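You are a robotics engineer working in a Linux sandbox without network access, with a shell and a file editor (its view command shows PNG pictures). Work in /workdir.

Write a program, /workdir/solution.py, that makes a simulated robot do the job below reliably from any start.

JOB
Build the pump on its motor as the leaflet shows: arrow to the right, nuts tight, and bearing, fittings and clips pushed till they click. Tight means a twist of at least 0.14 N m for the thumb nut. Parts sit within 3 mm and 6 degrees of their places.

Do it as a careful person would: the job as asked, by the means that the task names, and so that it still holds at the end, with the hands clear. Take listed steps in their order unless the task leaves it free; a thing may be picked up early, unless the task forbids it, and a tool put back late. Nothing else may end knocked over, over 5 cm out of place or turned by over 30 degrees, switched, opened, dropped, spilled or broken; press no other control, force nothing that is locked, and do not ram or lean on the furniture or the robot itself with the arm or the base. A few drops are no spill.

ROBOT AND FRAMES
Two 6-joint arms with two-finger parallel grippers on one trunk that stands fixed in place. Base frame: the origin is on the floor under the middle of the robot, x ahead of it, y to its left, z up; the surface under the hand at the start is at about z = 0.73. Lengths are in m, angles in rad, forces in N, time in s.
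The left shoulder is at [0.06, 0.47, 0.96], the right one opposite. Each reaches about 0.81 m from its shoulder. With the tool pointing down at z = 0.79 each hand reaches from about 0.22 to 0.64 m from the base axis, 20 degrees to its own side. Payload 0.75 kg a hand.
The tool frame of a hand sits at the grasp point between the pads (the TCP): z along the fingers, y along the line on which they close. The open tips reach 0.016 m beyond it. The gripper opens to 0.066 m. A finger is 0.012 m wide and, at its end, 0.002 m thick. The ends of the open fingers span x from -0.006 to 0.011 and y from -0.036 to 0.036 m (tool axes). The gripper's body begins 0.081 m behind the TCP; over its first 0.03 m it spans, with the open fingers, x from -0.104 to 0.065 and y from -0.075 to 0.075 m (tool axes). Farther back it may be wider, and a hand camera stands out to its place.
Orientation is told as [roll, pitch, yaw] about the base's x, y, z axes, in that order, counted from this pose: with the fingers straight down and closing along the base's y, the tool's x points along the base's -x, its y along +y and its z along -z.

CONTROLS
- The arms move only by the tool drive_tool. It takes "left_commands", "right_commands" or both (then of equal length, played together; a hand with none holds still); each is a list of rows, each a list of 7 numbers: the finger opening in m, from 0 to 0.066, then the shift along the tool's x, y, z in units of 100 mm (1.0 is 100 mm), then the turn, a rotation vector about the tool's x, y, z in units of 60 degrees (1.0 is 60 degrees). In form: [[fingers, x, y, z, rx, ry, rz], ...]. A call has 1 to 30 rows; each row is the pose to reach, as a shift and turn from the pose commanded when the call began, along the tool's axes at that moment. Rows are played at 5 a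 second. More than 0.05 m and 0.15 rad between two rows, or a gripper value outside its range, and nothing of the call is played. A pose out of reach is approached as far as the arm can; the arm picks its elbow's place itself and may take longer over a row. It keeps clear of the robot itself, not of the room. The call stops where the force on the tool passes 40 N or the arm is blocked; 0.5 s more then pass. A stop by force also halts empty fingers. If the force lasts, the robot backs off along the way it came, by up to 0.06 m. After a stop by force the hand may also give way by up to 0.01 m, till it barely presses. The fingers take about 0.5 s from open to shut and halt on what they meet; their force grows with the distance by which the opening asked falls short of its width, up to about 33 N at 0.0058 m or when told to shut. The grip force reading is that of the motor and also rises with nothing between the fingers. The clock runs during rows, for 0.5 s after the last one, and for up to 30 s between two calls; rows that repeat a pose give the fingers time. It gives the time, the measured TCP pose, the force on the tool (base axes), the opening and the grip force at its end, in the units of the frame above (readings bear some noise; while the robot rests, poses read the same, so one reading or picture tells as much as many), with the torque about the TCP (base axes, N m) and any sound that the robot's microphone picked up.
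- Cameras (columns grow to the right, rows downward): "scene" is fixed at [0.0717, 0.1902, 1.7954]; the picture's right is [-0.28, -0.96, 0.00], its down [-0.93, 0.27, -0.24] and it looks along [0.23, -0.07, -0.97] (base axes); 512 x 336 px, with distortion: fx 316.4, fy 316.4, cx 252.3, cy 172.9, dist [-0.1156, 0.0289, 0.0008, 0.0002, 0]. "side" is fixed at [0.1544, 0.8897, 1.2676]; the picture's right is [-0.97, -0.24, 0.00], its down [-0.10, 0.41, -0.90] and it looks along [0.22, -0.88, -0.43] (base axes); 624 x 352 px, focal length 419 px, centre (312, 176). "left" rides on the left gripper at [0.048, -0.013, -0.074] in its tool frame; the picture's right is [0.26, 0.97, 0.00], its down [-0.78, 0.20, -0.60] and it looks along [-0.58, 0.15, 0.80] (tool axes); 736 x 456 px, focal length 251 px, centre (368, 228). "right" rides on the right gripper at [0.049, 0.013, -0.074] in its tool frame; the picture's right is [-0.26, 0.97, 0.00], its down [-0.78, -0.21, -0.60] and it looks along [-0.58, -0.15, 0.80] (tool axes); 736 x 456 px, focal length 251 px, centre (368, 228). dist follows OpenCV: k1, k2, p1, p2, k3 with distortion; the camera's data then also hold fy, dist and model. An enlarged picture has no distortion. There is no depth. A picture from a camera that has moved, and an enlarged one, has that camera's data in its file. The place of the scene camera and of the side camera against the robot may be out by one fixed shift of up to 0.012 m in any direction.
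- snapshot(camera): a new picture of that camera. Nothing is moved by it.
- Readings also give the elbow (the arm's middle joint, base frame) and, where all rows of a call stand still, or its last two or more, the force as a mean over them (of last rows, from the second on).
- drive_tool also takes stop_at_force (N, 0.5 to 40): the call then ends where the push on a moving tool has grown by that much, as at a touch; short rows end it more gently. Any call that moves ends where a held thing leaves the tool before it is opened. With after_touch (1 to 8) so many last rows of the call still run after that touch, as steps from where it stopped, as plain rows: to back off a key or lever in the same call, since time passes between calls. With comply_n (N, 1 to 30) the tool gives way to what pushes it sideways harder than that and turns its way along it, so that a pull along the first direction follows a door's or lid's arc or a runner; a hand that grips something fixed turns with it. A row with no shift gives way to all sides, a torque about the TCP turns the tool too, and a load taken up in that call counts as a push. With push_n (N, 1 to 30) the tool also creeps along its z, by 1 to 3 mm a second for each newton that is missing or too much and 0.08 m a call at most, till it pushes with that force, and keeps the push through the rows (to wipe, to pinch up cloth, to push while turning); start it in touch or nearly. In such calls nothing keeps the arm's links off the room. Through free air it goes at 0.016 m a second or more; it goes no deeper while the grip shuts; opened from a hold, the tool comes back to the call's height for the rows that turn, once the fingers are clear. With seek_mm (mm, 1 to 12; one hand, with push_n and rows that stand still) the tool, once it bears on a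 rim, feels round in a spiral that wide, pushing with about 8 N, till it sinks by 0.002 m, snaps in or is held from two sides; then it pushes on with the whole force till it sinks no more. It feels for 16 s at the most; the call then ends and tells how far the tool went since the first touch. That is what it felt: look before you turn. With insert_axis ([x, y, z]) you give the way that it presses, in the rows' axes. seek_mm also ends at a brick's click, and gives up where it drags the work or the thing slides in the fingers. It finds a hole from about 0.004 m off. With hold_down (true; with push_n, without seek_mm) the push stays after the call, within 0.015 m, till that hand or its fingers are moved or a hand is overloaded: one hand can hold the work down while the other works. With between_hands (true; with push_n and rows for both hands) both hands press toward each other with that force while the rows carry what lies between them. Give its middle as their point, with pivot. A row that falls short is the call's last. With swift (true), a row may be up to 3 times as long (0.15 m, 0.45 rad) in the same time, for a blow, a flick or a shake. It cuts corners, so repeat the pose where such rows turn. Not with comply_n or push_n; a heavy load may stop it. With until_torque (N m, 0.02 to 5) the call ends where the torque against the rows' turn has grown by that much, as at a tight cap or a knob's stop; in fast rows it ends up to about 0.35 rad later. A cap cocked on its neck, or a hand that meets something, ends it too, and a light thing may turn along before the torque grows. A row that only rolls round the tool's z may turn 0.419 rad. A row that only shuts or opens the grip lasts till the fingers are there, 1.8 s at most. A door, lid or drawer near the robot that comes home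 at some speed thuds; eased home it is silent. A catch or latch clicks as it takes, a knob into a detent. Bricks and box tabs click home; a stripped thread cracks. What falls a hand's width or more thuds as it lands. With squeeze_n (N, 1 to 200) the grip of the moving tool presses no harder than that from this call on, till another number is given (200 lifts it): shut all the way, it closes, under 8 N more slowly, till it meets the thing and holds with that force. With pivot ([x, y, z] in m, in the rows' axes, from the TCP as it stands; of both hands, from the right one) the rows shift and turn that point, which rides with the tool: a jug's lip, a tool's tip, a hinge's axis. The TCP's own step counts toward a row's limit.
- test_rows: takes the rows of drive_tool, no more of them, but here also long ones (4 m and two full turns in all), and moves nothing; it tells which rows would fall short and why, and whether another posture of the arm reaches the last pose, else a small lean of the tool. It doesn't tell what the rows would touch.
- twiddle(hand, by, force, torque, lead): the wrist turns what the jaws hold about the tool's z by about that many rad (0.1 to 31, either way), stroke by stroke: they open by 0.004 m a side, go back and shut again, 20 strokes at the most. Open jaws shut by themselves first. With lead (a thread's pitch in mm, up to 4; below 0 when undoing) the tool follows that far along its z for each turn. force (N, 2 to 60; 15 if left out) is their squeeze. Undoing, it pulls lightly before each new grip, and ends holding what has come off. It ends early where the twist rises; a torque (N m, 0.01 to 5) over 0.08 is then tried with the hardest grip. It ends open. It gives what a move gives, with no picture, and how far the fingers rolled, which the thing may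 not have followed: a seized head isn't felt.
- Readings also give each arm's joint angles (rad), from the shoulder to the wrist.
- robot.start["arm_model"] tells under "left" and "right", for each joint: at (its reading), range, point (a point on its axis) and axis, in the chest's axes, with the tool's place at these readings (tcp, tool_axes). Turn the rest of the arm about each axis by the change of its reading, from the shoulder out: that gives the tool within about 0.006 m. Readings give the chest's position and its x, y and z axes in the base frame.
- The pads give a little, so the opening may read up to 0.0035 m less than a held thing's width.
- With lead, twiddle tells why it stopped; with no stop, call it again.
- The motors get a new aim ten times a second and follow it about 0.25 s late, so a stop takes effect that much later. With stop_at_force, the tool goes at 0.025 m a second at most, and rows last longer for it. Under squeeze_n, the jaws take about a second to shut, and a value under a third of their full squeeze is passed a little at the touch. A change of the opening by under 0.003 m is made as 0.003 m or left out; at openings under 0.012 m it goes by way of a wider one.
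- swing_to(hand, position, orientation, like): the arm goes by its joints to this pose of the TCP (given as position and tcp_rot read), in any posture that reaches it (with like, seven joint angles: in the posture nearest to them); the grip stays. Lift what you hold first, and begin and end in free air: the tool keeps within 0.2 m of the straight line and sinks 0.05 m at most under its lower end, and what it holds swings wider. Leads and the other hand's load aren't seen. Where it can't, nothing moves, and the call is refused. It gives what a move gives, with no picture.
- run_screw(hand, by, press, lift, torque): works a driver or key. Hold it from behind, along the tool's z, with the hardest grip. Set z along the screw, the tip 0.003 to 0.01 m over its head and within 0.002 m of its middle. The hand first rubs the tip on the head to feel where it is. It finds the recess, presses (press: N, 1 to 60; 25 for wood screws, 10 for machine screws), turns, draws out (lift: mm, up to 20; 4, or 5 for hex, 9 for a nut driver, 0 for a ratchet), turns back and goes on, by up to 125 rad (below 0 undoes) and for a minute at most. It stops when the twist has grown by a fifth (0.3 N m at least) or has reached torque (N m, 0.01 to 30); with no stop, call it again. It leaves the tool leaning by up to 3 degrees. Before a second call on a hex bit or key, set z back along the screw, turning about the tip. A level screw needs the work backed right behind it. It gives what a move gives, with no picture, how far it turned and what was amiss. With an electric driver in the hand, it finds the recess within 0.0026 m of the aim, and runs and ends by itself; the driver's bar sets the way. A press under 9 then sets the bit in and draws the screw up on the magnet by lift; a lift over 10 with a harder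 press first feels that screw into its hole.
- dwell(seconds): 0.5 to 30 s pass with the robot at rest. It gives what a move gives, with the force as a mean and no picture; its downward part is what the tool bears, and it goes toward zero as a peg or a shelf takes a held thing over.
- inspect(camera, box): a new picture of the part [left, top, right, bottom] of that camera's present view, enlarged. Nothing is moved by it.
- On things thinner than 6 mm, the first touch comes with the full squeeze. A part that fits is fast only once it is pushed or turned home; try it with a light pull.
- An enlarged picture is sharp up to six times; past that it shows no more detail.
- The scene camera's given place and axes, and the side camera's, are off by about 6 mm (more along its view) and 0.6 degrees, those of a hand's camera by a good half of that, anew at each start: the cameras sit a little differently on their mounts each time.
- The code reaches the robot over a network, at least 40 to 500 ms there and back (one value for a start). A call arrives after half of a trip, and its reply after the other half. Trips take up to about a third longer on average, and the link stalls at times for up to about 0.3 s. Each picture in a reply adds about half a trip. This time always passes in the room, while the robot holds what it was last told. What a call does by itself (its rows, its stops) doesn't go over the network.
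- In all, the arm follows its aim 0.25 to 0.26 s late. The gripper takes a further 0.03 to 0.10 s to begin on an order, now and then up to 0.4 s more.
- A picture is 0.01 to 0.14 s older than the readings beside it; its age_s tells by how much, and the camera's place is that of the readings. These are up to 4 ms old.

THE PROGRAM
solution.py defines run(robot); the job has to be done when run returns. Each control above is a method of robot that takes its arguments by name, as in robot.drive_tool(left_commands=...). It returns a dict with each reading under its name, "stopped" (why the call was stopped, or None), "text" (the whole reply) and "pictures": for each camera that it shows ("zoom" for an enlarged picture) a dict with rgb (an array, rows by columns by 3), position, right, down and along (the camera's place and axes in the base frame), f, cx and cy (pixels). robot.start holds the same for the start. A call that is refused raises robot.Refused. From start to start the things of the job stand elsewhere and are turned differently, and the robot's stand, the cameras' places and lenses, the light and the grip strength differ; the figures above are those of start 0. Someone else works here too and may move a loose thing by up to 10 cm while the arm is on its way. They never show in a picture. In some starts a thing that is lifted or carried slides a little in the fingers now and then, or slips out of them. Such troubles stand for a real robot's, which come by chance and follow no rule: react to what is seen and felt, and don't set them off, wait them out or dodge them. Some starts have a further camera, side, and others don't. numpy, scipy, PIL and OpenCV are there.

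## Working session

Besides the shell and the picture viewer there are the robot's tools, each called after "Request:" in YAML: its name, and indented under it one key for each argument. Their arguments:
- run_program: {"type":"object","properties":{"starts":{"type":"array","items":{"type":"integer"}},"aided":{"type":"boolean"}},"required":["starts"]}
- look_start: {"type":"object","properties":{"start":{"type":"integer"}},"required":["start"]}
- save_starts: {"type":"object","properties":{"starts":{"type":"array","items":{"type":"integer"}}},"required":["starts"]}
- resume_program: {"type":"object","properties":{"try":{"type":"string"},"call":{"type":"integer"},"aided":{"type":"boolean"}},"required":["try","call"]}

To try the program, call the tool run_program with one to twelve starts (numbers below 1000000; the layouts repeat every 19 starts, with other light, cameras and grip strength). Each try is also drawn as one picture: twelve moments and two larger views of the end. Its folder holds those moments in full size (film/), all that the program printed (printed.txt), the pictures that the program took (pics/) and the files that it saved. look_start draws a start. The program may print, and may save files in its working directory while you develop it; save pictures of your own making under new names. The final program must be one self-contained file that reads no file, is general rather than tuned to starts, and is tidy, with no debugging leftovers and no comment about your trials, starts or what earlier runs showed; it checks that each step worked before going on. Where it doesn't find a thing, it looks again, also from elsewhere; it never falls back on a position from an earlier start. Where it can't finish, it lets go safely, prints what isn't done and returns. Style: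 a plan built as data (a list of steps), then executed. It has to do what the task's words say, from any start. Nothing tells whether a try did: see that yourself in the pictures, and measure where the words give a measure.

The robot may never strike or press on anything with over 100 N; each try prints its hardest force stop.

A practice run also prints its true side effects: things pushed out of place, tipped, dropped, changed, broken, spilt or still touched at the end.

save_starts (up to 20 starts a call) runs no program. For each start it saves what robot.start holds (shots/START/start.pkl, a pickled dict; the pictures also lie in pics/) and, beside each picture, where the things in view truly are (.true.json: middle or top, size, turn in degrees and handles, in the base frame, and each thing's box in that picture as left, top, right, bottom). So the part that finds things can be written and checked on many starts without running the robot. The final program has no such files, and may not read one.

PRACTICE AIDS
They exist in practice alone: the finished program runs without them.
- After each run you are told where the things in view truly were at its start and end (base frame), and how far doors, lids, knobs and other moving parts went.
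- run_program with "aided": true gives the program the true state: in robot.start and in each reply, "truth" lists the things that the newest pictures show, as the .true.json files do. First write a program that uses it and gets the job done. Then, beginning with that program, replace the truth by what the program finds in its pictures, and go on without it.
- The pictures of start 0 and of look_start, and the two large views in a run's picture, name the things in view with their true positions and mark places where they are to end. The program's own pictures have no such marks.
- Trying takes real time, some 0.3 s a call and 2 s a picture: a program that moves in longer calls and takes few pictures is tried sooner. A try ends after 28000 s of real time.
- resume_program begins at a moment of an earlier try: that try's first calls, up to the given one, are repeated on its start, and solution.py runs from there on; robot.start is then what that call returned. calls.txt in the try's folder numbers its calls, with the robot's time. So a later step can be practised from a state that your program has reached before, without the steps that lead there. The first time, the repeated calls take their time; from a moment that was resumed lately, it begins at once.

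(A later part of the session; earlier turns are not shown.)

```bash
cd /workdir && cat src/j_route.py src/k_work.py
```

```text
# ---------------------------------------------------------------- choosing grasps and ways

RELAY_COST = 2.0
HEADROOM, RUNG = 0.015, 0.02
CARRY_LEVEL, LEVELS = TABLE + 0.04, (0.79, 0.85, 0.925, 1.0, 1.06)
RELAY_SPOTS = [(0.29, 0.0), (0.25, 0.1), (0.25, -0.1), (0.36, 0.28), (0.36, -0.28)]


def penalty(value, good, bad):
    """Nothing from `good` on, one at `bad`, and endless beyond it."""
    share = np.maximum((good - value) / (good - bad), 0)
    return np.where(share <= 1, share ** 2, np.inf)


def discomfort(arm, tools):
    """How ill each tool pose suits the arm; endless where it can't take it."""
    angles, (low, high) = arm.posture_for(tools), arm.limits()
    room = (np.minimum(angles - low, high - angles) / END_ROOM).min(axis=-1)
    return (2 * penalty(arm.linkage.slack(tools), 0.04, 0.005) + penalty(room, 4.5, 1.2)
            + penalty(angles[..., 4], 0.6, 0.25) + np.nan_to_num(0.2 * angles[..., 3] ** 2 + 0.02 * angles[..., 5] ** 2))


def cheapest(costs):
    return tuple(int(k) for k in np.unravel_index(costs.argmin(), costs.shape))


def raised(pose, height):
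    return shift(z=height) @ pose


def within_reach(arm, tool):
    """The pose, drawn level toward the shoulder if the arm needs that."""
    for _ in range(60):
        if arm.linkage.slack(tool) > 0.015:
            break
        tool = moved(tool, unit((arm.linkage.shoulder - tool[:3, 3]) * (1, 1, 0)) * 0.01)
    return tool


class Place:
    """Placements of a part, each with its symmetric twins, and what every arm's grasps cost at them."""

    def __init__(self, bench, arms, kind, poses, lift, play, things=None, grasps=None, final=False, daring=0.0):
        self.bench, self.arms, self.grasps, self.play, self.things = bench, arms, grasps or kind.grasps, play, things
        self.approach = [*(lift * k / 3 for k in (1, 2, 3)), *(lift + 0.025 * k * Z for k in (1, 2, 3, 4))]
        self.daring = daring
        self.poses, self.clouds = np.array(poses)[:, None] @ spins(kind.folds), {}
        self.tools = self.poses[None] @ np.array([inv(grasp.pose) for grasp in self.grasps])[:, None, None]
        usable = self.tools[..., 2, 2] < 0.05
        tools = self.tools[usable]
        widths = np.broadcast_to(np.array([g.width + play for g in self.grasps])[:, None, None], usable.shape)[usable]
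        lowest = (tools[:, 2, 3] - TABLE + (tools[:, 2, :3] @ PALM.vertices().T).min(axis=1) - PALM_MARGIN,
                  tools[:, 2, 3] - TABLE + (tools[:, 2, :3] @ fingers(0).vertices().T).min(axis=1)
                  - widths / 2 * np.abs(tools[:, 2, 1]))
        lean = np.arctan2(-tools[:, 2, 0], -tools[:, 2, 2])
        cost = (penalty(lowest[0], 0.02, 0.002) + penalty(lowest[1], 0.003, 0.001) + (lean - 0.35) ** 2
                + tools[:, 2, 1] ** 2 + 15 * final * np.maximum(np.abs(lean) - 0.73, 0) ** 2)
        for bad in bench.shunned:
            cost += 1.5 * ((np.linalg.norm(tools[:, :3, 3] - bad[:3, 3], axis=1) < 0.02)
                           & ((tools[:, :3, :3] * bad[:3, :3]).sum(axis=(1, 2)) > 2.8))
        usable[usable], tools, cost = np.isfinite(cost), tools[np.isfinite(cost)], cost[np.isfinite(cost)]
        self.cost = np.full((len(arms), *usable.shape), np.inf)
        for costs, arm in zip(self.cost, arms):
            costs[usable] = cost + np.maximum(discomfort(arm, tools), 0.5 * discomfort(arm, shift(*lift) @ tools))
        if final:
            self.cost += np.array([grasp.clumsy for grasp in self.grasps])[:, None, None]
        self.best, self.checked = self.cost.min(axis=3), set()

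    def twin(self, stance):
        return int(self.cost[stance].argmin())

    def confirm(self, stance):
        """Adds the cost of nearby obstacles to the best twin of (arm, grasp, placement); true if that was known."""
        (a, g, m), s = stance, self.twin(stance)
        if (*stance, s) in self.checked:
            return True
        without = self.things[m] if self.things else None
        if without not in self.clouds:
            self.clouds[without] = self.bench.obstacles(without)
        width, room = self.grasps[g].width, np.inf
        for offset, play in [(0 * Z, -0.002), *((offset, self.play) for offset in (0 * Z, *self.approach))]:
            if room > -self.daring:
                room = min(room, self.bench.clearance(self.arms[a], moved(self.tools[g, m, s], offset),
                                                      min(width + play, WIDEST), self.clouds[without]))
        self.cost[a, g, m, s] += (2 + 2000 * self.daring) * penalty(room, 0.005, 0.0003 - self.daring)
        self.best[stance] = self.cost[stance].min()
        self.checked.add((*stance, s))
        return False

    def describe(self, stance):
        """The stance's arm, grasp and pose of the part."""
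        return self.arms[stance[0]], self.grasps[stance[1]], self.poses[stance[2], self.twin(stance)]

    def choice(self):
        """The cheapest stance of all, if there is one."""
        while np.isfinite(self.best.min()):
            stance = cheapest(self.best + np.array([grasp.cost for grasp in self.grasps])[:, None])
            if self.confirm(stance):
                return self.describe(stance)
        return None


class Leg:
    """One carry: which arm takes which thing by which grasp, and where it rests it if it can't go to its seat."""

    def __init__(self, arm, grasp, pose, thing, rest=None, cost=0.0, daring=0.0):
        self.arm, self.grasp, self.pick, self.thing = arm, grasp, pose @ inv(grasp.pose), thing
        self.rest, self.cost, self.daring = rest, cost, daring


def first_leg(source, seat, relays=None):
    """The first carry of the cheapest way from the source to the seat, with up to two rests on the table."""
    grip = np.array([grasp.cost for grasp in source.grasps])[:, None]
    while True:
        onward = [seat.best + grip]
        for _ in range(2 if relays else 0):
            resting = (relays.best + onward[-1].min(axis=2, keepdims=True)).min(axis=(0, 1)) + RELAY_COST
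            onward.append(relays.best + resting + grip)
        totals = [source.best + costs.min(axis=2, keepdims=True) for costs in onward]
        rests = int(np.argmin([total.min() for total in totals]))
        if not np.isfinite(totals[rests].min()):
            return None
        stances = [(source, cheapest(totals[rests]))]
        for left in range(rests, -1, -1):
            a, g, _ = stances[-1][1]
            m = int(onward[left][a, g].argmin())
            stances.append((relays if left else seat, (a, g, m)))
            if left:
                stances.append((relays, (*cheapest(relays.best[..., m] + onward[left - 1].min(axis=2)), m)))
        if all([place.confirm(stance) for place, stance in stances]):
            (_, start), (_, end) = stances[:2]
            return Leg(*source.describe(start), source.things[start[2]], relays.describe(end)[2] if rests else None,
                       totals[rests].min())


def relay_poses(bench, kind):
    """Resting poses on free spots of the table, no nearer to its edge than things were found."""
    spots = GRID[54:300:7, 220:-220:7, :2].reshape(-1, 2)
    spots = spots[spots[:, 0] > bench.nearest + 0.02]
    room = cKDTree(bench.obstacles()[:, :2]).query(spots)[0] - kind.radius
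    costs = [np.linalg.norm(spots - wanted, axis=1) + 0.2 * penalty(room, 0.05, 0.008) for wanted in RELAY_SPOTS]
    return [shift(*spots[cost.argmin()], TABLE) @ yaw @ rest
            for cost in costs for rest in kind.rests for yaw in kind.yaws(rest)]


class Way:
    """Finds a hand's way to a pose: straight up, across over whatever lies between, and straight down."""

    def __init__(self, bench, arm):
        self.bench, self.arm, self.obstacles = bench, arm, bench.obstacles()
        hand = fingers(arm.opening).add(PALM)
        self.hand = (hand.add(arm.held.kind.shape, arm.held.pose) if arm.held else hand).vertices()

    def probe(self, posture):
        arm, tool = self.arm, self.arm.tool_at(posture)
        return posture, apply(tool, self.hand), self.bench.clearance(arm, tool, arm.opening, self.obstacles, arm.held)

    def room(self, postures):
        def between(a, b):
            stride, least = np.linalg.norm(a[1] - b[1], axis=1).max(), min(a[2], b[2])
            if stride < 0.008 or least < 0 or a[2] + b[2] - stride > 2 * HEADROOM:
                return least
            middle = self.probe((a[0] + b[0]) / 2)
            return min(between(a, middle), between(middle, b))
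        probes = [self.probe(posture) for posture in postures]
        return min(between(a, b) for a, b in zip(probes, probes[1:]))

    def lowest(self, tool):
        return apply(tool, self.hand)[:, 2].min()

    def climbs(self, goal):
        """The postures from either end up to the lowest level at which the way across is free."""
        arm, ways = self.arm, []
        tools, ends = (arm.tool(), goal), [arm.posture(), arm.posture_for(goal)]
        if np.isnan(ends).any():
            raise Setback("out of reach")
        tightest = np.clip([self.probe(end)[2] for end in ends], (-1, 0), HEADROOM)
        least = max(self.lowest(tool) for tool in tools) if arm.held else 0
        for level in (least, *(level for level in LEVELS if level > least)):
            rises = [level - self.lowest(tool) for tool in tools]
            tops = [within_reach(arm, raised(tool, rise)) if rise > 0 else tool for tool, rise in zip(tools, rises)]
            try:
                up, down = ([end, *arm.line(tool, top, RUNG)] for end, tool, top in zip(ends, tools, tops))
            except Setback:
                continue
            spare = [self.room(part) - min(room, 0.5 * room) + 0.001 for part, room in zip((up, down), tightest)]
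            ways.append((min(*spare, 0.5 * (self.room([up[-1], down[-1]]) - HEADROOM)), up, down))
            if ways[-1][0] >= 0:
                break
        spare, up, down = max(ways, key=lambda way: way[0], default=(-1, None, None))
        if spare < -0.005:
            raise Setback(f"no free way for the {arm.side} arm")
        return up, down

    def low(self, up, down):
        """The way across in short steps, sunk as near to the table as the things on it allow."""
        def depth(shaft):
            return len(list(itertools.takewhile(
                lambda posture: np.isfinite(posture).all() and self.probe(posture)[2] > HEADROOM, shaft[1:])))
        arm, level = self.arm, self.lowest(self.arm.tool_at(up[-1]))
        stride = np.linalg.norm(self.probe(up[-1])[1] - self.probe(down[-1])[1], axis=1).max()
        shafts = [[top, *(arm.posture_for(raised(arm.tool_at(top), rung - self.lowest(arm.tool_at(top))))
                          for rung in np.arange(level - RUNG, CARRY_LEVEL - RUNG / 2, -RUNG))]
                  for top in np.linspace(up[-1], down[-1], int(1.2 * stride / RUNG) + 2)[1:-1]]
        shafts = [up[::-1], *shafts, down[::-1]]
        depths = [depth(shaft) for shaft in shafts]
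        rungs = [len(up) - 1, *(min(depths[max(k - 1, 0):k + 3]) for k in range(len(shafts) - 1)), len(down) - 1]
        return [shaft[k] for shaft, a, b in zip(shafts, rungs, rungs[1:])
                for k in np.linspace(a, b, abs(b - a) + 1).round().astype(int)]


def travel(bench, arm, goal):
    """Takes the hand to the pose; with a load it goes slowly and low, so that what slips doesn't fall far."""
    way = Way(bench, arm)
    up, down = way.climbs(goal)
    if arm.follow(way.low(up, down) if arm.held else [*up[1:], up[-1], down[-1], *down[::-1]]):
        raise Setback(f"the {arm.side} arm was stopped on its way")
# ---------------------------------------------------------------- looking round, picking up and putting down

PICK_PLAY, RELEASE_PLAY = 0.010, 0.005
HOVER, DARING = 0.06, 0.005
MOTOR_LOOKS = [(0, 0.45, 0.3), (0.6, 0.4, 0.24), (-0.6, 0.4, 0.24), (0, 0.75, 0.23), (1.2, 0.2, 0.24), (0, 0.45, 0.22)]
TABLE_LOOKS = [(0.42, 0.1, 0.3), (0.3, 0.12, 0), (0.3, 0.2, -0.3), (0.3, 0.42, 0), (0.42, 0.42, 0.3)]


class Workshop:
    """The two arms, their eyes and the table, with the moves that all steps share."""

    def __init__(self, robot):
        self.robot, self.errors = robot, Errors()
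        self.arms = [Arm(robot, side, self.errors) for side in HANDS]
        self.eyes = Eyes(self.errors)
        self.bench = Bench(self.eyes)
        self.chance = np.random.default_rng(0)

    def parked(self, arm):
        return norm(arm.tool()[:3, 3] - PARKED[arm.side]) < 0.04

    def park(self, arm):
        if not self.parked(arm):
            travel(self.bench, arm, frame(FINGERS_DOWN, PARKED[arm.side]))

    def go(self, arm, tool):
        self.park(self.arms[arm is self.arms[0]])
        travel(self.bench, arm, within_reach(arm, tool))

    def look_at(self, arm, point, yaw=0.0, lean=0.45, distance=0.22):
        """Brings the hand's camera to bear on the point, turned by `yaw` from the way the shoulder sees it."""
        axes = leaning(heading(point - arm.linkage.shoulder) + yaw * arm.outward, lean)
        ray = axes @ arm.camera[:3, :3] @ unit([0, -0.42, 1])
        self.go(arm, frame(axes, point - ray * distance - axes @ arm.camera[:3, 3]))

    def look_round(self, arm, point):
        """Scans the table round the point from above."""
        self.look_at(arm, np.append(point[:2], TABLE), lean=0.1, distance=0.33)
        arm.grip(WIDEST)
        self.bench.scan(arm)

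    def calibrate(self):
        """Finds the fingers, the motor and the leaflet, and with them the errors of both arms."""
        for arm in self.arms:
            if arm.linkage.slack(arm.tool()) < 0.008:
                arm.unbend(PARKED[arm.side])
            self.park(arm)
            self.eyes.find_fingers(arm)
            arm.grip(WIDEST)
        for arm, y in itertools.product(self.arms, (0.05, 0.16, -0.04)):
            self.go(arm, frame(FINGERS_DOWN, (0.37, y * arm.outward, 1.06)))
            found = self.eyes.spot_motor(arm)
            if found is not None:
                break
        else:
            raise Setback("the motor can't be found")
        self.errors.motor_guess = shift(*found[:2, 3], MOTOR_FOOT)
        glances = []
        for arm in self.arms:
            good = 0
            for look in MOTOR_LOOKS * 2:
                if good < len(MOTOR_LOOKS):
                    self.look_at(arm, apply(self.errors.motor(), 0.08 * Z), *look)
                    good += self.eyes.see_pump(arm, rough=good < 2).good
            if good < 3:
                raise Setback(f"the {arm.side} camera can't make out the motor")
            for y in (-0.05, 0.15):
                self.go(arm, frame(leaning(-0.26 * arm.outward, 0.7), (0.44, found[1, 3] + y * arm.outward, 1.04)))
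                glances.append(self.bench.glance(arm))
        self.bench.find_leaflet(glances)

    def survey(self, wanted=None):
        """Looks over the table, from other places each time, or just till it finds a thing of the wanted kind."""
        for arm in sorted(self.arms, key=lambda arm: abs(arm.tool()[1, 3])):
            for x, y, lean in TABLE_LOOKS:
                stray = self.chance.uniform(-1, 1, 3) * (0.06, 0.1, 0.5) * (wanted is not None)
                self.go(arm, frame(leaning(stray[2] - 0.26 * arm.outward, lean),
                                   (x + stray[0], y * arm.outward + stray[1], 1.04)))
                self.bench.scan(arm)
                if self.bench.of_kind(wanted):
                    return
        if wanted is None:
            self.bench.nearest = min([self.bench.nearest, *(thing.middle()[0] for thing in self.bench.things)])

    def search_pump(self, kind):
        """Looks with either hand for a part that has come to lie on the pump."""
        for arm in sorted(self.arms, key=self.parked):
            self.look_at(arm, apply(self.errors.motor(), 0.15 * Z), self.chance.uniform(-0.5, 0.5), 0.2, 0.2)
            if self.bench.search_pump(arm, kind):
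                return

    def choose(self, kind, seats, lift):
        """The next carry for a part of this kind on its way to one of the seats."""
        for search in (self.survey, self.search_pump):
            if not self.bench.of_kind(kind):
                search(kind)
        things = [thing for thing in self.bench.of_kind(kind) if thing.is_perched()] or self.bench.of_kind(kind)
        if not things:
            for thing in self.bench.things:
                thing.sure = False
            raise Impasse(f"no {kind.name} can be found")
        poses = [self.bench.resting(thing) for thing in things]
        source = Place(self.bench, self.arms, kind, poses, HOVER * Z, PICK_PLAY, things)
        seat = Place(self.bench, self.arms, kind, seats, lift, RELEASE_PLAY, final=True)
        leg = first_leg(source, seat)
        if leg is None or leg.cost > RELAY_COST:
            relays = Place(self.bench, self.arms, kind, relay_poses(self.bench, kind), HOVER * Z, PICK_PLAY)
            leg = first_leg(source, seat, relays)
        leg = leg or self.makeshift(things[0], poses[0])
        log("LEG", kind.name, leg.arm.side, round(leg.grasp.lean / DEG), leg.rest is None or leg.rest[:3, 2:].T,
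            round(leg.cost, 2), leg.thing.middle() * 1000, leg.daring)
        return leg

    def makeshift(self, thing, pose):
        """A way to get an ill-placed thing out at all, though the hand may brush what is beside it."""
        choice = Place(self.bench, self.arms, thing.kind, [pose], HOVER * Z, PICK_PLAY, [thing],
                       thing.kind.makeshifts, daring=DARING).choice()
        if choice is None:
            self.bench.things.remove(thing)
            raise Impasse(f"there is no way to take the {thing.kind.name}")
        return Leg(*choice, thing, daring=DARING)

    def reach_round(self, leg):
        """Brings the open fingers round the thing; gives how far it is off their middle."""
        arm, thing, kind = leg.arm, leg.thing, leg.thing.kind
        hold = inv(self.bench.resting(thing)) @ leg.pick
        self.go(arm, raised(leg.pick, HOVER))
        arm.grip(leg.grasp.width + PICK_PLAY)
        self.bench.scan(arm, around=thing.middle(), radius=0.15)
        if thing not in self.bench.things:
            self.look_round(arm, thing.middle())
            raise Setback(f"the {kind.name} has been moved")
        self.bench.see(arm, thing)
        if self.bench.clearance(arm, thing.pose @ hold, arm.opening, self.bench.obstacles(thing)) < -0.002 - leg.daring:
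            raise Setback(f"something is in the way of the {kind.name}")
        for height in (0.025, 0, 0, 0):
            if arm.glide(raised(thing.pose @ hold, height)):
                raise Setback(f"the hand was stopped on its way to the {kind.name}")
            self.bench.see(arm, thing, 0.002)
            miss = apply(inv(arm.tool()) @ thing.pose @ hold, TIP) - TIP
            log("   miss", miss * 1000)
            if np.all(np.abs(miss) < (0.0015, 0.002, 0.0012)) or not height and norm(miss) > 0.012:
                break
        if np.any(np.abs(miss) > 0.004):
            raise Setback(f"the fingers don't get round the {kind.name}")
        return miss[1] + leg.grasp.tip[1]

    def pick(self, leg):
        arm, thing, kind = leg.arm, leg.thing, leg.thing.kind
        with self.bench.attempt(leg.pick):
            aside = self.reach_round(leg)
        pose = kind.twin(inv(arm.tool()) @ thing.pose, leg.grasp.pose)
        gentle = leg.grasp.width - kind.squash if kind.squash else 0
        arm.grip(gentle - 0.008 * thing.is_perched())
        log("   grip", arm.opening)
        self.bench.things.remove(thing)
        arm.carry(Thing(kind, shift(y=-aside) @ pose, leg.grasp.width))
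        arm.glide(raised(arm.tool(), max(MOTOR_FOOT + STUD_TOP + 0.03 - thing.middle()[2], 0.04)
                         if thing.is_perched() else 0.04))
        if thing.is_perched():
            arm.grip(gentle)
        if not self.eyes.see_load(arm):
            raise Setback(f"the {kind.name} can't be made out in the fingers")
        log("   held", gap(arm.held.pose, pose) * KK, gap(arm.held.pose, leg.grasp.pose) * KK)

    def let_go(self, arm, play=RELEASE_PLAY):
        arm.grip(arm.held.width + play)
        held = arm.held
        arm.carry(None)
        return Thing(held.kind, arm.tool() @ held.pose)

    def put_down(self, arm, pose):
        self.go(arm, raised(pose @ inv(arm.held.pose), 0.03))
        self.eyes.see_load(arm)
        arm.glide(raised(pose @ inv(arm.held.pose), -0.0005), 0.005, free=False)
        self.bench.enter(self.let_go(arm, PICK_PLAY))
        arm.glide(raised(arm.tool(), HOVER))

    def holder(self):
        return next((arm for arm in self.arms if arm.held), None)

    def stance(self, arm, poses, lift, play):
        """The best of the poses for the held part, turned as suits the hand; None if none will do."""
        choice = Place(self.bench, [arm], arm.held.kind, poses, lift, play, grasps=[arm.held],
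                       daring=0.0018).choice()
        return None if choice is None else choice[2]

    def set_aside(self, arm):
        """Puts the held part on a free spot; from a little above it, if the fingers stand out below the part."""
        for height in (0, 0.005, 0.012, 0.025):
            pose = self.stance(arm, raised(relay_poses(self.bench, arm.held.kind), height), HOVER * Z, PICK_PLAY)
            if pose is not None:
                return self.put_down(arm, pose)
        raise Setback(f"the {arm.held.kind.name} can't be put down")

    def fetch(self, kind, seats, lift):
        """Gets a part into a hand in a grasp that suits a seat on the motor; gives that hand and that seat."""
        for _ in range(5):
            if not self.holder():
                leg = self.choose(kind, self.errors.motor() @ seats, lift)
                self.pick(leg)
                if leg.rest is not None:
                    self.put_down(leg.arm, leg.rest)
                    continue
            arm = self.holder()
            pose = self.stance(arm, self.errors.motor() @ seats, lift, RELEASE_PLAY)
            if pose is not None:
                return arm, inv(self.errors.motor()) @ pose
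            self.set_aside(arm)
        raise Setback(f"the {kind.name} doesn't come to hand the right way")

    def regain(self):
        """After a setback: takes any push off the hands, and looks below one that has lost its part. What can't
        be made out in the fingers is put down."""
        for arm in self.arms:
            arm.ease()
            if arm.has_lost():
                lost = self.let_go(arm)
                self.look_round(arm, lost.middle())
                if norm((lost.middle() - self.errors.motor()[:3, 3])[:2]) < 0.07:
                    self.search_pump(lost.kind)
            elif arm.held and arm.held.unseen > 1:
                self.set_aside(arm)

    def trouble_with(self, action):
        """Runs the action; gives the trouble that it met, if any."""
        try:
            action()
        except (*TROUBLES, self.robot.Refused) as trouble:
            setback(self, trouble)
            return trouble
        return None

    def persist(self, action, remedy=None, patience=10):
        """Repeats the action, with the remedy after each setback, till it goes through."""
        while trouble := self.trouble_with(action):
            self.trouble_with(remedy or self.regain)
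            patience -= getattr(trouble, "weight", 1)
            if patience <= 0:
                raise Setback(str(trouble))

    def stand_down(self):
        """Puts down what a hand still holds and takes both hands out of the way."""
        if self.holder():
            self.set_aside(self.holder())
        for arm in self.arms:
            self.park(arm)
```

```bash
cd /workdir && cat src/l_join.py src/m_screw.py src/n_plan.py
```

```text
# ---------------------------------------------------------------- joining parts

CHECK_LOOKS = [(0, 0.6, 0.17), (0.7, 0.5, 0.17), (-0.7, 0.5, 0.17)]
PUSHES, STIR = (7, 12, 16, 20, 24, 28, 32), 0.4
ENTERED = 0.003
TRIES = [(0, 0), (0, 0), (0, 0), (1.3, 0), (-1.3, 0), (0, 1.2), (0, -1.2), (2.6, 0), (-2.6, 0)]


class Step:
    """A part of the pump: how it is joined, its seat on its parent, over what length it slides in and with what
    play (all in mm), and by how many degrees it may be turned in its seat."""

    def __init__(self, name, kind, joint, parent, seat, entry, play, axes=None, turned=(0,)):
        self.name, self.kind, self.joint, self.parent = name, kind, joint, parent
        self.seats = [frame(axes, np.multiply(seat, MM)) @ turn(angle * DEG * Z) for angle in turned]
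        self.entry, self.play = entry * MM, play * MM


class Joint:
    """The work on a part that is laid into its seat. Poses are in the motor's frame; every part goes in against
    its own z."""

    short = 0.0

    def __init__(self, shop, step):
        self.shop, self.eyes, self.step, self.kind = shop, shop.eyes, step, step.kind
        self.places = (self.eyes.built[step.parent].pose if step.parent else np.eye(4)) @ np.array(step.seats)
        self.seat = self.place = self.places[0]
        self.lead = max(step.entry + 0.015, (STUD_TOP + 0.01 - self.seat[2, 3]) * self.seat[2, 2])
        self.arm = min(shop.arms, key=lambda arm: norm((arm.tool() - self.world())[:3, 3]))
        self.inside, self.withdrawals = step.name in self.eyes.built, 0

    def world(self, distance=0.0, aside=(0, 0)):
        """The part's pose so far before its seat, in the base frame."""
        return self.shop.errors.motor() @ self.seat @ shift(*aside, distance)

    def tool(self, distance, aside=(0, 0)):
        return self.world(distance, aside) @ inv(self.arm.held.pose)

    def miss(self):
        """The step from the seat to the held part, in the seat's axes."""
        return gap(self.kind.twin(inv(self.world()) @ self.arm.tool() @ self.arm.held.pose, np.eye(4)), np.eye(4))

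    def look(self):
        """Sees the held part and the pump in one picture; gives the miss."""
        arm = self.arm
        view = self.eyes.pump_top(arm, self.kind, inv(self.shop.errors.motor()) @ arm.tool() @ arm.held.pose)
        if not self.eyes.see_load(arm, view) and (self.kind.squash or not self.inside):
            raise Setback(f"the {self.step.name} can't be made out in the fingers")
        self.eyes.see_pump(arm, view, guide=self.step.parent)
        log("   J", (self.miss() * KK).round(1), "F", arm.force.round(), tr(self.shop, self.kind.name.split()[-1], .83))
        return self.miss()

    def work(self):
        """Goes through the step, from wherever it has got to."""
        if not self.inside:
            self.fetch()
            self.shop.go(self.arm, self.tool(self.lead))
            with self.shop.bench.attempt(self.tool(self.short)):
                self.hover()
                self.enter()
        if self.arm.held:
            self.drive()
            self.release()
        self.finish()

    def recover(self):
        """Lets go of a part that has entered its seat or sticks there. Any other is drawn back, and every second
        time put down to be taken anew."""
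        if not self.inside:
            self.shop.regain()
        self.arm = arm = self.shop.holder() or self.arm
        if arm.held and not self.inside and norm(self.miss()[:3]) < self.lead + 0.01:
            back = moved(arm.tool(), self.world()[:3, 2] * (self.lead - self.miss()[2]))
            self.inside = bool(arm.glide(within_reach(arm, back), 0.005, free=False)) and self.miss()[2] < self.lead / 2
            self.withdrawals += 1
            if not self.inside and self.withdrawals % 2 == 0:
                self.shop.set_aside(arm)
        if arm.held and self.inside:
            self.release()

    def fetch(self):
        self.arm, pose = self.shop.fetch(self.kind, self.places @ shift(z=self.short), self.world()[:3, 2] * self.lead)
        self.place = min(self.places, key=lambda place: norm(gap(self.kind.twin(place, pose), pose)[3:]))
        self.seat = self.kind.twin(self.place, pose)

    def hover(self):
        """Holds the part where its way in begins."""
        for _ in range(4):
            if norm(self.look()[:2]) < 0.003:
                return
            self.arm.glide(self.tool(self.lead))
        raise Setback(f"the {self.step.name} can't be held over its place")

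    def line_up(self, aside):
        for _ in range(4):
            self.arm.friction.doubt()
            self.arm.glide(self.tool(self.step.entry + 0.005, aside), 0.006)
            miss = self.look()
            if norm(miss[:2] - aside) < 1.3 * self.step.play and norm(miss[3:]) < self.step.play / self.kind.radius:
                return

    def asides(self):
        """Where to try the part round its seat: mostly along the camera's view, where sight is least sure."""
        along = unit(apply(inv(self.world()) @ self.arm.tool(), self.arm.camera[:3, 3])[:2])
        return self.step.play * np.array(TRIES) @ np.array([along, (-along[1], along[0])])

    def enter(self):
        """Tries the part in its seat's mouth, against the last miss and a little to one side, till it goes in."""
        step, trim = self.step, np.zeros(2)
        for aside in self.asides():
            self.line_up(aside)
            for beyond in (0.005, 0.008, 0.012):
                self.arm.glide(self.tool(step.entry - beyond, aside + trim), 0.003, free=False)
                miss = self.look()
                depth = step.entry - miss[2] - 0.5 * self.kind.radius * norm(miss[3:5])
                if depth > ENTERED:
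                    self.inside = True
                    return
                if beyond > 0.005 and (self.kind.is_plate or depth < 0.001):
                    break
            trim = np.clip(trim + 0.6 * (aside - miss[:2]), -0.003, 0.003)
        raise Setback(f"the {step.name} doesn't go in")

    def lean(self, force):
        """Pushes on the held part, with the hand as it has to stand for the seat."""
        arm = self.arm
        return arm.press(-force * self.world()[:3, 2], (arm.tool() @ arm.held.pose)[:3, 3], self.tool(self.miss()[2]),
                         STIR * self.kind.is_plate)

    def drive(self):
        """Slides the part on to its seat."""
        if self.miss()[2] > 0.02:
            self.arm.glide(self.tool(0.011), 0.006, free=False)
            self.look()
        self.arm.glide(self.tool(-0.001), 0.003, free=False)
        for force in (4, 8, 10):
            if self.look()[2] < 0.0015:
                break
            self.lean(force)

    def release(self):
        arm = self.arm
        arm.ease()
        self.shop.let_go(arm)
        self.eyes.list_part(self.step.name, Thing(self.kind, self.place))
        arm.glide(raised(arm.tool(), 0.03))

    def check(self):
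        """Lists the part where it is seen, from elsewhere if need be; gives its distance from the seat."""
        name = self.step.name
        for arm, look in [(self.arm, None), *((arm, look) for look in CHECK_LOOKS for arm in self.shop.arms)]:
            if look:
                self.shop.look_at(arm, self.world()[:3, 3], *look)
            seen = self.eyes.see_built(arm, name, self.step.parent)
            if seen is not None:
                miss = gap(inv(self.place) @ seen, np.eye(4))
                log("   CHECK", name, miss * KK)
                step = (*np.clip(miss[:2], -0.0008, 0.0008), miss[2] * (miss[2] > 0.0015), 0, 0, miss[5])
                self.eyes.list_part(name, Thing(self.kind, self.place @ moved(np.eye(4), step)))
                return miss[2]
        self.eyes.list_part(name, None)
        self.inside = False
        self.shop.search_pump(self.kind)
        raise Setback(f"the {name} isn't seen in its place")

    def push(self, forces, done=lambda: False):
        """Pushes the part on with the fingertips, harder and harder."""
        shop, motor = self.shop, self.shop.errors.motor
        choice = Place(shop.bench, shop.arms, self.kind, [motor() @ self.eyes.built[self.step.name].pose],
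                       0.02 * self.world()[:3, 2], PICK_PLAY, grasps=self.kind.pushes).choice()
        if choice is None:
            raise Setback(f"no hand can push the {self.step.name}")
        arm, grasp, pose = choice[0], choice[1], inv(motor()) @ choice[2]
        self.arm = arm
        log("   PUSH", arm.side, grasp.lean / DEG, grasp.width)

        def tool(distance):
            return motor() @ pose @ shift(z=distance) @ inv(grasp.pose)

        def look():
            self.eyes.see_pump(arm, self.eyes.pump_top(arm, self.kind, pose), guide=self.step.parent)
            return apply(inv(motor() @ pose) @ arm.tool(), grasp.tip) - apply(inv(grasp.pose), grasp.tip)
        arm.grip(grasp.width + PICK_PLAY)
        shop.go(arm, tool(self.lead))
        miss = look()
        for distance in (0.003, 0.001, 0.001, 0.001):
            arm.friction.doubt()
            arm.glide(tool(distance), 0.006)
            miss = look()
            log("   tip", miss * 1000)
            if norm(miss[:2]) < 0.0012 and miss[2] < 0.004:
                break
        arm.grip(grasp.width)
        arm.glide(tool(-0.005), 0.002, free=False)
        miss = look()
        for force in forces:
            if arm.press(-force * self.world()[:3, 2], apply(arm.tool(), grasp.tip), tool(miss[2]),
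                         STIR * self.kind.is_plate) or done():
                break
            miss = look()
            log("   pushed", force, miss * 1000)
            if norm(miss[:2]) > 0.005:
                break
        arm.ease()
        arm.grip(grasp.width + PICK_PLAY)
        arm.glide(tool(0.025))

    def finish(self):
        if self.check() > 0.002:
            self.push((4, 8, 14))
            if self.check() > 0.0025:
                raise Setback(f"the {self.step.name} stands proud of its seat")


class Pressing(Joint):
    """A snug part with no room for the fingers beside it: it is set into its bore and pushed home from above."""

    short, loose = 0.003, False

    def drive(self):
        self.loose = True

    def finish(self):
        if self.loose:
            self.check()
            self.push((4, 8))
            self.loose = False
        super().finish()


class Draping(Joint):
    """The fingertips reach below the soft sheet, so it is let go a little above its seat."""

    short = 0.005

    def drive(self):
        self.arm.glide(self.tool(self.step.entry - 0.018), 0.004, free=False)
        self.look()
        for _ in range(3):
            hold = self.arm.held.pose
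            short = max(0.007 - apply(inv(hold), TIP)[2] + 0.005 * abs(hold[0, 2]), 0) + 0.002
            self.arm.glide(self.tool(short), 0.005, free=False)
            if self.look()[2] < short + 0.002:
                break


class Clicking(Joint):
    """A part that is pushed till it is heard to click."""

    def __init__(self, shop, step):
        super().__init__(shop, step)
        self.clicks = self.heard()
        self.forces = PUSHES[:-2] if self.seat[2, 2] > 0.5 else PUSHES

    def heard(self):
        return sum(arm.clicks for arm in self.shop.arms)

    def clicked(self):
        return self.heard() > self.clicks

    def drive(self):
        """Leans harder and harder on the part, till it clicks or the fingers slide on it. One that lies level might
        fall out unclicked, so it gets the whole force while it is held."""
        arm = self.arm
        arm.glide(self.tool(-0.001), 0.003, free=False)
        limit = arm.tool()[:3, 3] @ self.world()[:3, 2] - max(self.look()[2], 0) - 0.006
        for force in itertools.takewhile(lambda _: not self.clicked(), self.forces):
            self.lean(force)
            log("   leant", force)
            if self.clicked() or arm.tool()[:3, 3] @ self.world()[:3, 2] < limit:
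                return
            if self.look()[2] > self.step.entry - ENTERED:
                self.inside, self.forces = False, [more for more in self.forces if more > force] or [force]
                raise Setback(f"the {self.step.name} has been drawn out again")

    def finish(self):
        self.check()
        if not self.clicked():
            self.push(PUSHES, self.clicked)
            self.check()
        if not self.clicked():
            raise Setback(f"the {self.step.name} doesn't click")
# ---------------------------------------------------------------- turning a nut

STROKE_STEP = 7 * DEG
STROKE_HOLDS = [Grasp(KNURL, lean * DEG).pose for lean in range(0, 43, 6)]
STROKE_OPENING = 0.03
PITCH, TURNS = 0.0008, 6.0
TIGHT, WRIST_FRICTION = 0.14, 0.025


class Turning(Joint):
    """The work on a thumb nut: strokes about its stud, which the hand makes at a lean where it must."""

    turns = TURNS

    def height(self):
        return PITCH * max(TURNS - self.turns, 0)

    def at(self, hold, angles, sunk=0.0):
        """The tool's poses for a hold on the nut, so far clockwise."""
        return self.world(self.height() - sunk) @ np.array([turn(-angle * Z) for angle in angles]) @ inv(hold)

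    def passable(self, arm, hold, angles):
        """Which of the angles the arm can turn to with this hold, each from the one before it."""
        tools, obstacles = self.at(hold, angles), self.shop.bench.obstacles()
        free = (discomfort(arm, tools) < 2.2) & (arm.linkage.slack(tools) > 0.012)
        free[1:] &= ~(np.abs(np.diff(arm.posture_for(tools), axis=0)).max(axis=1) > 3 * STROKE_STEP)
        free[free] = [self.shop.bench.clearance(arm, tool, STROKE_OPENING, obstacles) > 0.002 for tool in tools[free]]
        return free

    def sweep(self, arm, hold):
        """The angles of the longest stroke that the arm can make with this hold."""
        angles = np.arange(-2 * np.pi, 2 * np.pi, STROKE_STEP)
        free = self.passable(arm, hold, angles)
        runs = [list(run) for good, run in itertools.groupby(range(len(angles)), free.__getitem__) if good]
        return angles[max(runs, key=len, default=[])]

    def swing(self, hold, angles):
        """Turns the hand through the angles; it bears down on the nut till the thread must have taken."""
        tools = self.at(hold, angles, 0.003 * (self.turns < 1))
        self.turns += len(angles) * STROKE_STEP / (2 * np.pi)
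        stopped = self.arm.follow(self.arm.posture_for(tools), free=False, settle=0)
        log("   twist", round(self.turns, 2), round(self.twist(), 3), self.arm.force, tr(self.shop)[-4:])
        return stopped

    def twist(self):
        """The torque with which the nut holds back the hand, from the wrist's last joint."""
        arm, axis = self.arm, self.arm.tool()[:3, 2]
        return arm.torque @ axis / (self.world()[:3, 2] @ axis) - WRIST_FRICTION

    def fetch(self):
        super().fetch()
        self.turns = 0.0
        angles = self.sweep(self.arm, self.arm.held.pose)
        if len(angles) > 1:
            self.seat = self.seat @ turn(-angles[1] * Z)

    def drive(self):
        """Starts the nut on its thread, as far as the hand can turn it in the grasp that brought it."""
        hold, angles = self.arm.held.pose, np.arange(0, 2 * np.pi, STROKE_STEP)
        reached = np.logical_and.accumulate(self.passable(self.arm, hold, angles)[1:])
        if reached.any():
            self.swing(hold, angles[1:][reached])

    def take(self, hold, angle):
        """Shuts the fingers on the nut where a stroke begins."""
        arm = self.arm
        self.eyes.list_part(self.step.name, Thing(self.kind, self.place @ shift(z=self.height())))
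        for _ in range(3):
            self.eyes.see_pump(arm, self.eyes.pump_top(arm, self.kind, self.place))
            tool = self.at(hold, [angle])[0]
            if norm(gap(arm.tool(), tool)[:3]) < 0.0025:
                break
            arm.friction.doubt()
            arm.glide(tool)
        arm.grip(0)
        if arm.opening < 0.015:
            raise Setback(f"the fingers don't find the {self.step.name}")

    def stroke(self, hold, angles):
        """One stroke and the way back; gives the twists that were read once the nut held back."""
        arm, done, twists, stopped = self.arm, 1, [], None
        self.take(hold, angles[0])
        while done < len(angles) and len(twists) < 3 and not stopped:
            part = angles[done:done + (2 if twists else 12 if self.turns < TURNS - 0.6 else 4)]
            done += len(part)
            stopped = self.swing(hold, part)
            if not stopped and (twists or self.twist() > 0.1 and self.turns > TURNS - 1):
                twists.append(self.twist())
                if twists[-1] > 2 * TIGHT or norm(arm.force) > 20:
                    break
        arm.grip(STROKE_OPENING)
        if stopped:
            arm.glide(raised(arm.tool(), 0.02))
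        if arm.follow(arm.posture_for(self.at(hold, angles[:done][::-1], -0.02 * bool(stopped))), settle=1):
            raise Setback(f"the hand was stopped beside the {self.step.name}")
        return twists

    def finish(self):
        """Turns the nut till two strokes out of three have read the twist that is asked for."""
        if self.turns < TURNS:
            self.check()
        self.arm, hold, angles = max(((arm, hold, self.sweep(arm, hold)) for arm in self.shop.arms for hold in STROKE_HOLDS),
                                     key=lambda way: len(way[2]) * abs(way[1][2, 2]))
        log("   STROKES", self.arm.side, np.arccos(-hold[2, 2]) / DEG, len(angles))
        if len(angles) < 5:
            raise Setback(f"no hand can turn the {self.step.name}")
        self.arm.grip(STROKE_OPENING)
        self.shop.go(self.arm, raised(self.at(hold, angles[:1])[0], 0.025))
        twists, limit = [], max(self.turns, TURNS) + 2.5
        while sum(twist >= TIGHT for twist in twists[-3:]) < 2:
            if self.turns > limit:
                raise Setback(f"the {self.step.name} doesn't get tight")
            twists.append(max(self.stroke(hold, angles), default=0))
        self.arm.glide(raised(self.arm.tool(), 0.025))
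        log("   TIGHT", np.round(twists, 3), self.turns)
        if self.check() > 0.003:
            raise Setback(f"the {self.step.name} stands proud of the cover")
# ---------------------------------------------------------------- the plan

CARTRIDGES = [Step(f"cartridge {k + 1}", CARTRIDGE, Pressing, "valve plate", (*bore, 4), 8, 0.9)
              for k, bore in enumerate(BORES[[0, 1, 3, 2]])]
NUTS = [Step(f"thumb nut {k + 1}", NUT, Turning, None, (*STUDS[stud], 158), 9, 0.8)
        for k, stud in enumerate((0, 2, 1, 3))]

# A step that comes up a second time goes over a part that its neighbours may have loosened.
PLAN = [
    Step("bearing", BEARING, Clicking, None, (0, 0, 90), 11, 0.8),
    Step("bearing housing", HOUSING, Joint, None, (0, 0, 90), 77, 1.1),
    Step("diaphragm", DIAPHRAGM, Draping, None, (0, 0, 105), 55, 1.1),
    Step("valve plate", VALVE_PLATE, Joint, None, (0, 0, 116), 51, 1.1),
    *CARTRIDGES,
    *CARTRIDGES[:-1],
    Step("cover", COVER, Joint, None, (0, 0, 128), 39, 1.1, rot(-90 * DEG * Z)),
    *NUTS,
    *NUTS,
    *(Step(f"fitting {k + 1}", FITTING, Clicking, "cover", (30 * s, 0, 15), 10, 0.7, align(Z, s * X), (0, 30))
      for k, s in enumerate((1, -1))),
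    *(Step(f"clip {k + 1}", CLIP, Clicking, "cover", (40 * s, 0, 6), 13, 0.5, rot(90 * DEG * Z))
      for k, s in enumerate((1, -1))),
]


def run(robot):
    shop, waiting = Workshop(robot), list(PLAN)
    try:
        shop.persist(shop.calibrate)
        shop.persist(shop.survey)
        while waiting:
            joint = waiting[0].joint(shop, waiting[0])
            shop.persist(joint.work, joint.recover)
            print(f"Fitted: {waiting.pop(0).name}")
    except Setback as trouble:
        print(f"Stopped, as {trouble}. Not done: {', '.join(step.name for step in waiting)}")
    try:
        shop.persist(shop.stand_down, patience=3)
    except Setback as trouble:
        print(f"The hands aren't clear, as {trouble}")
```

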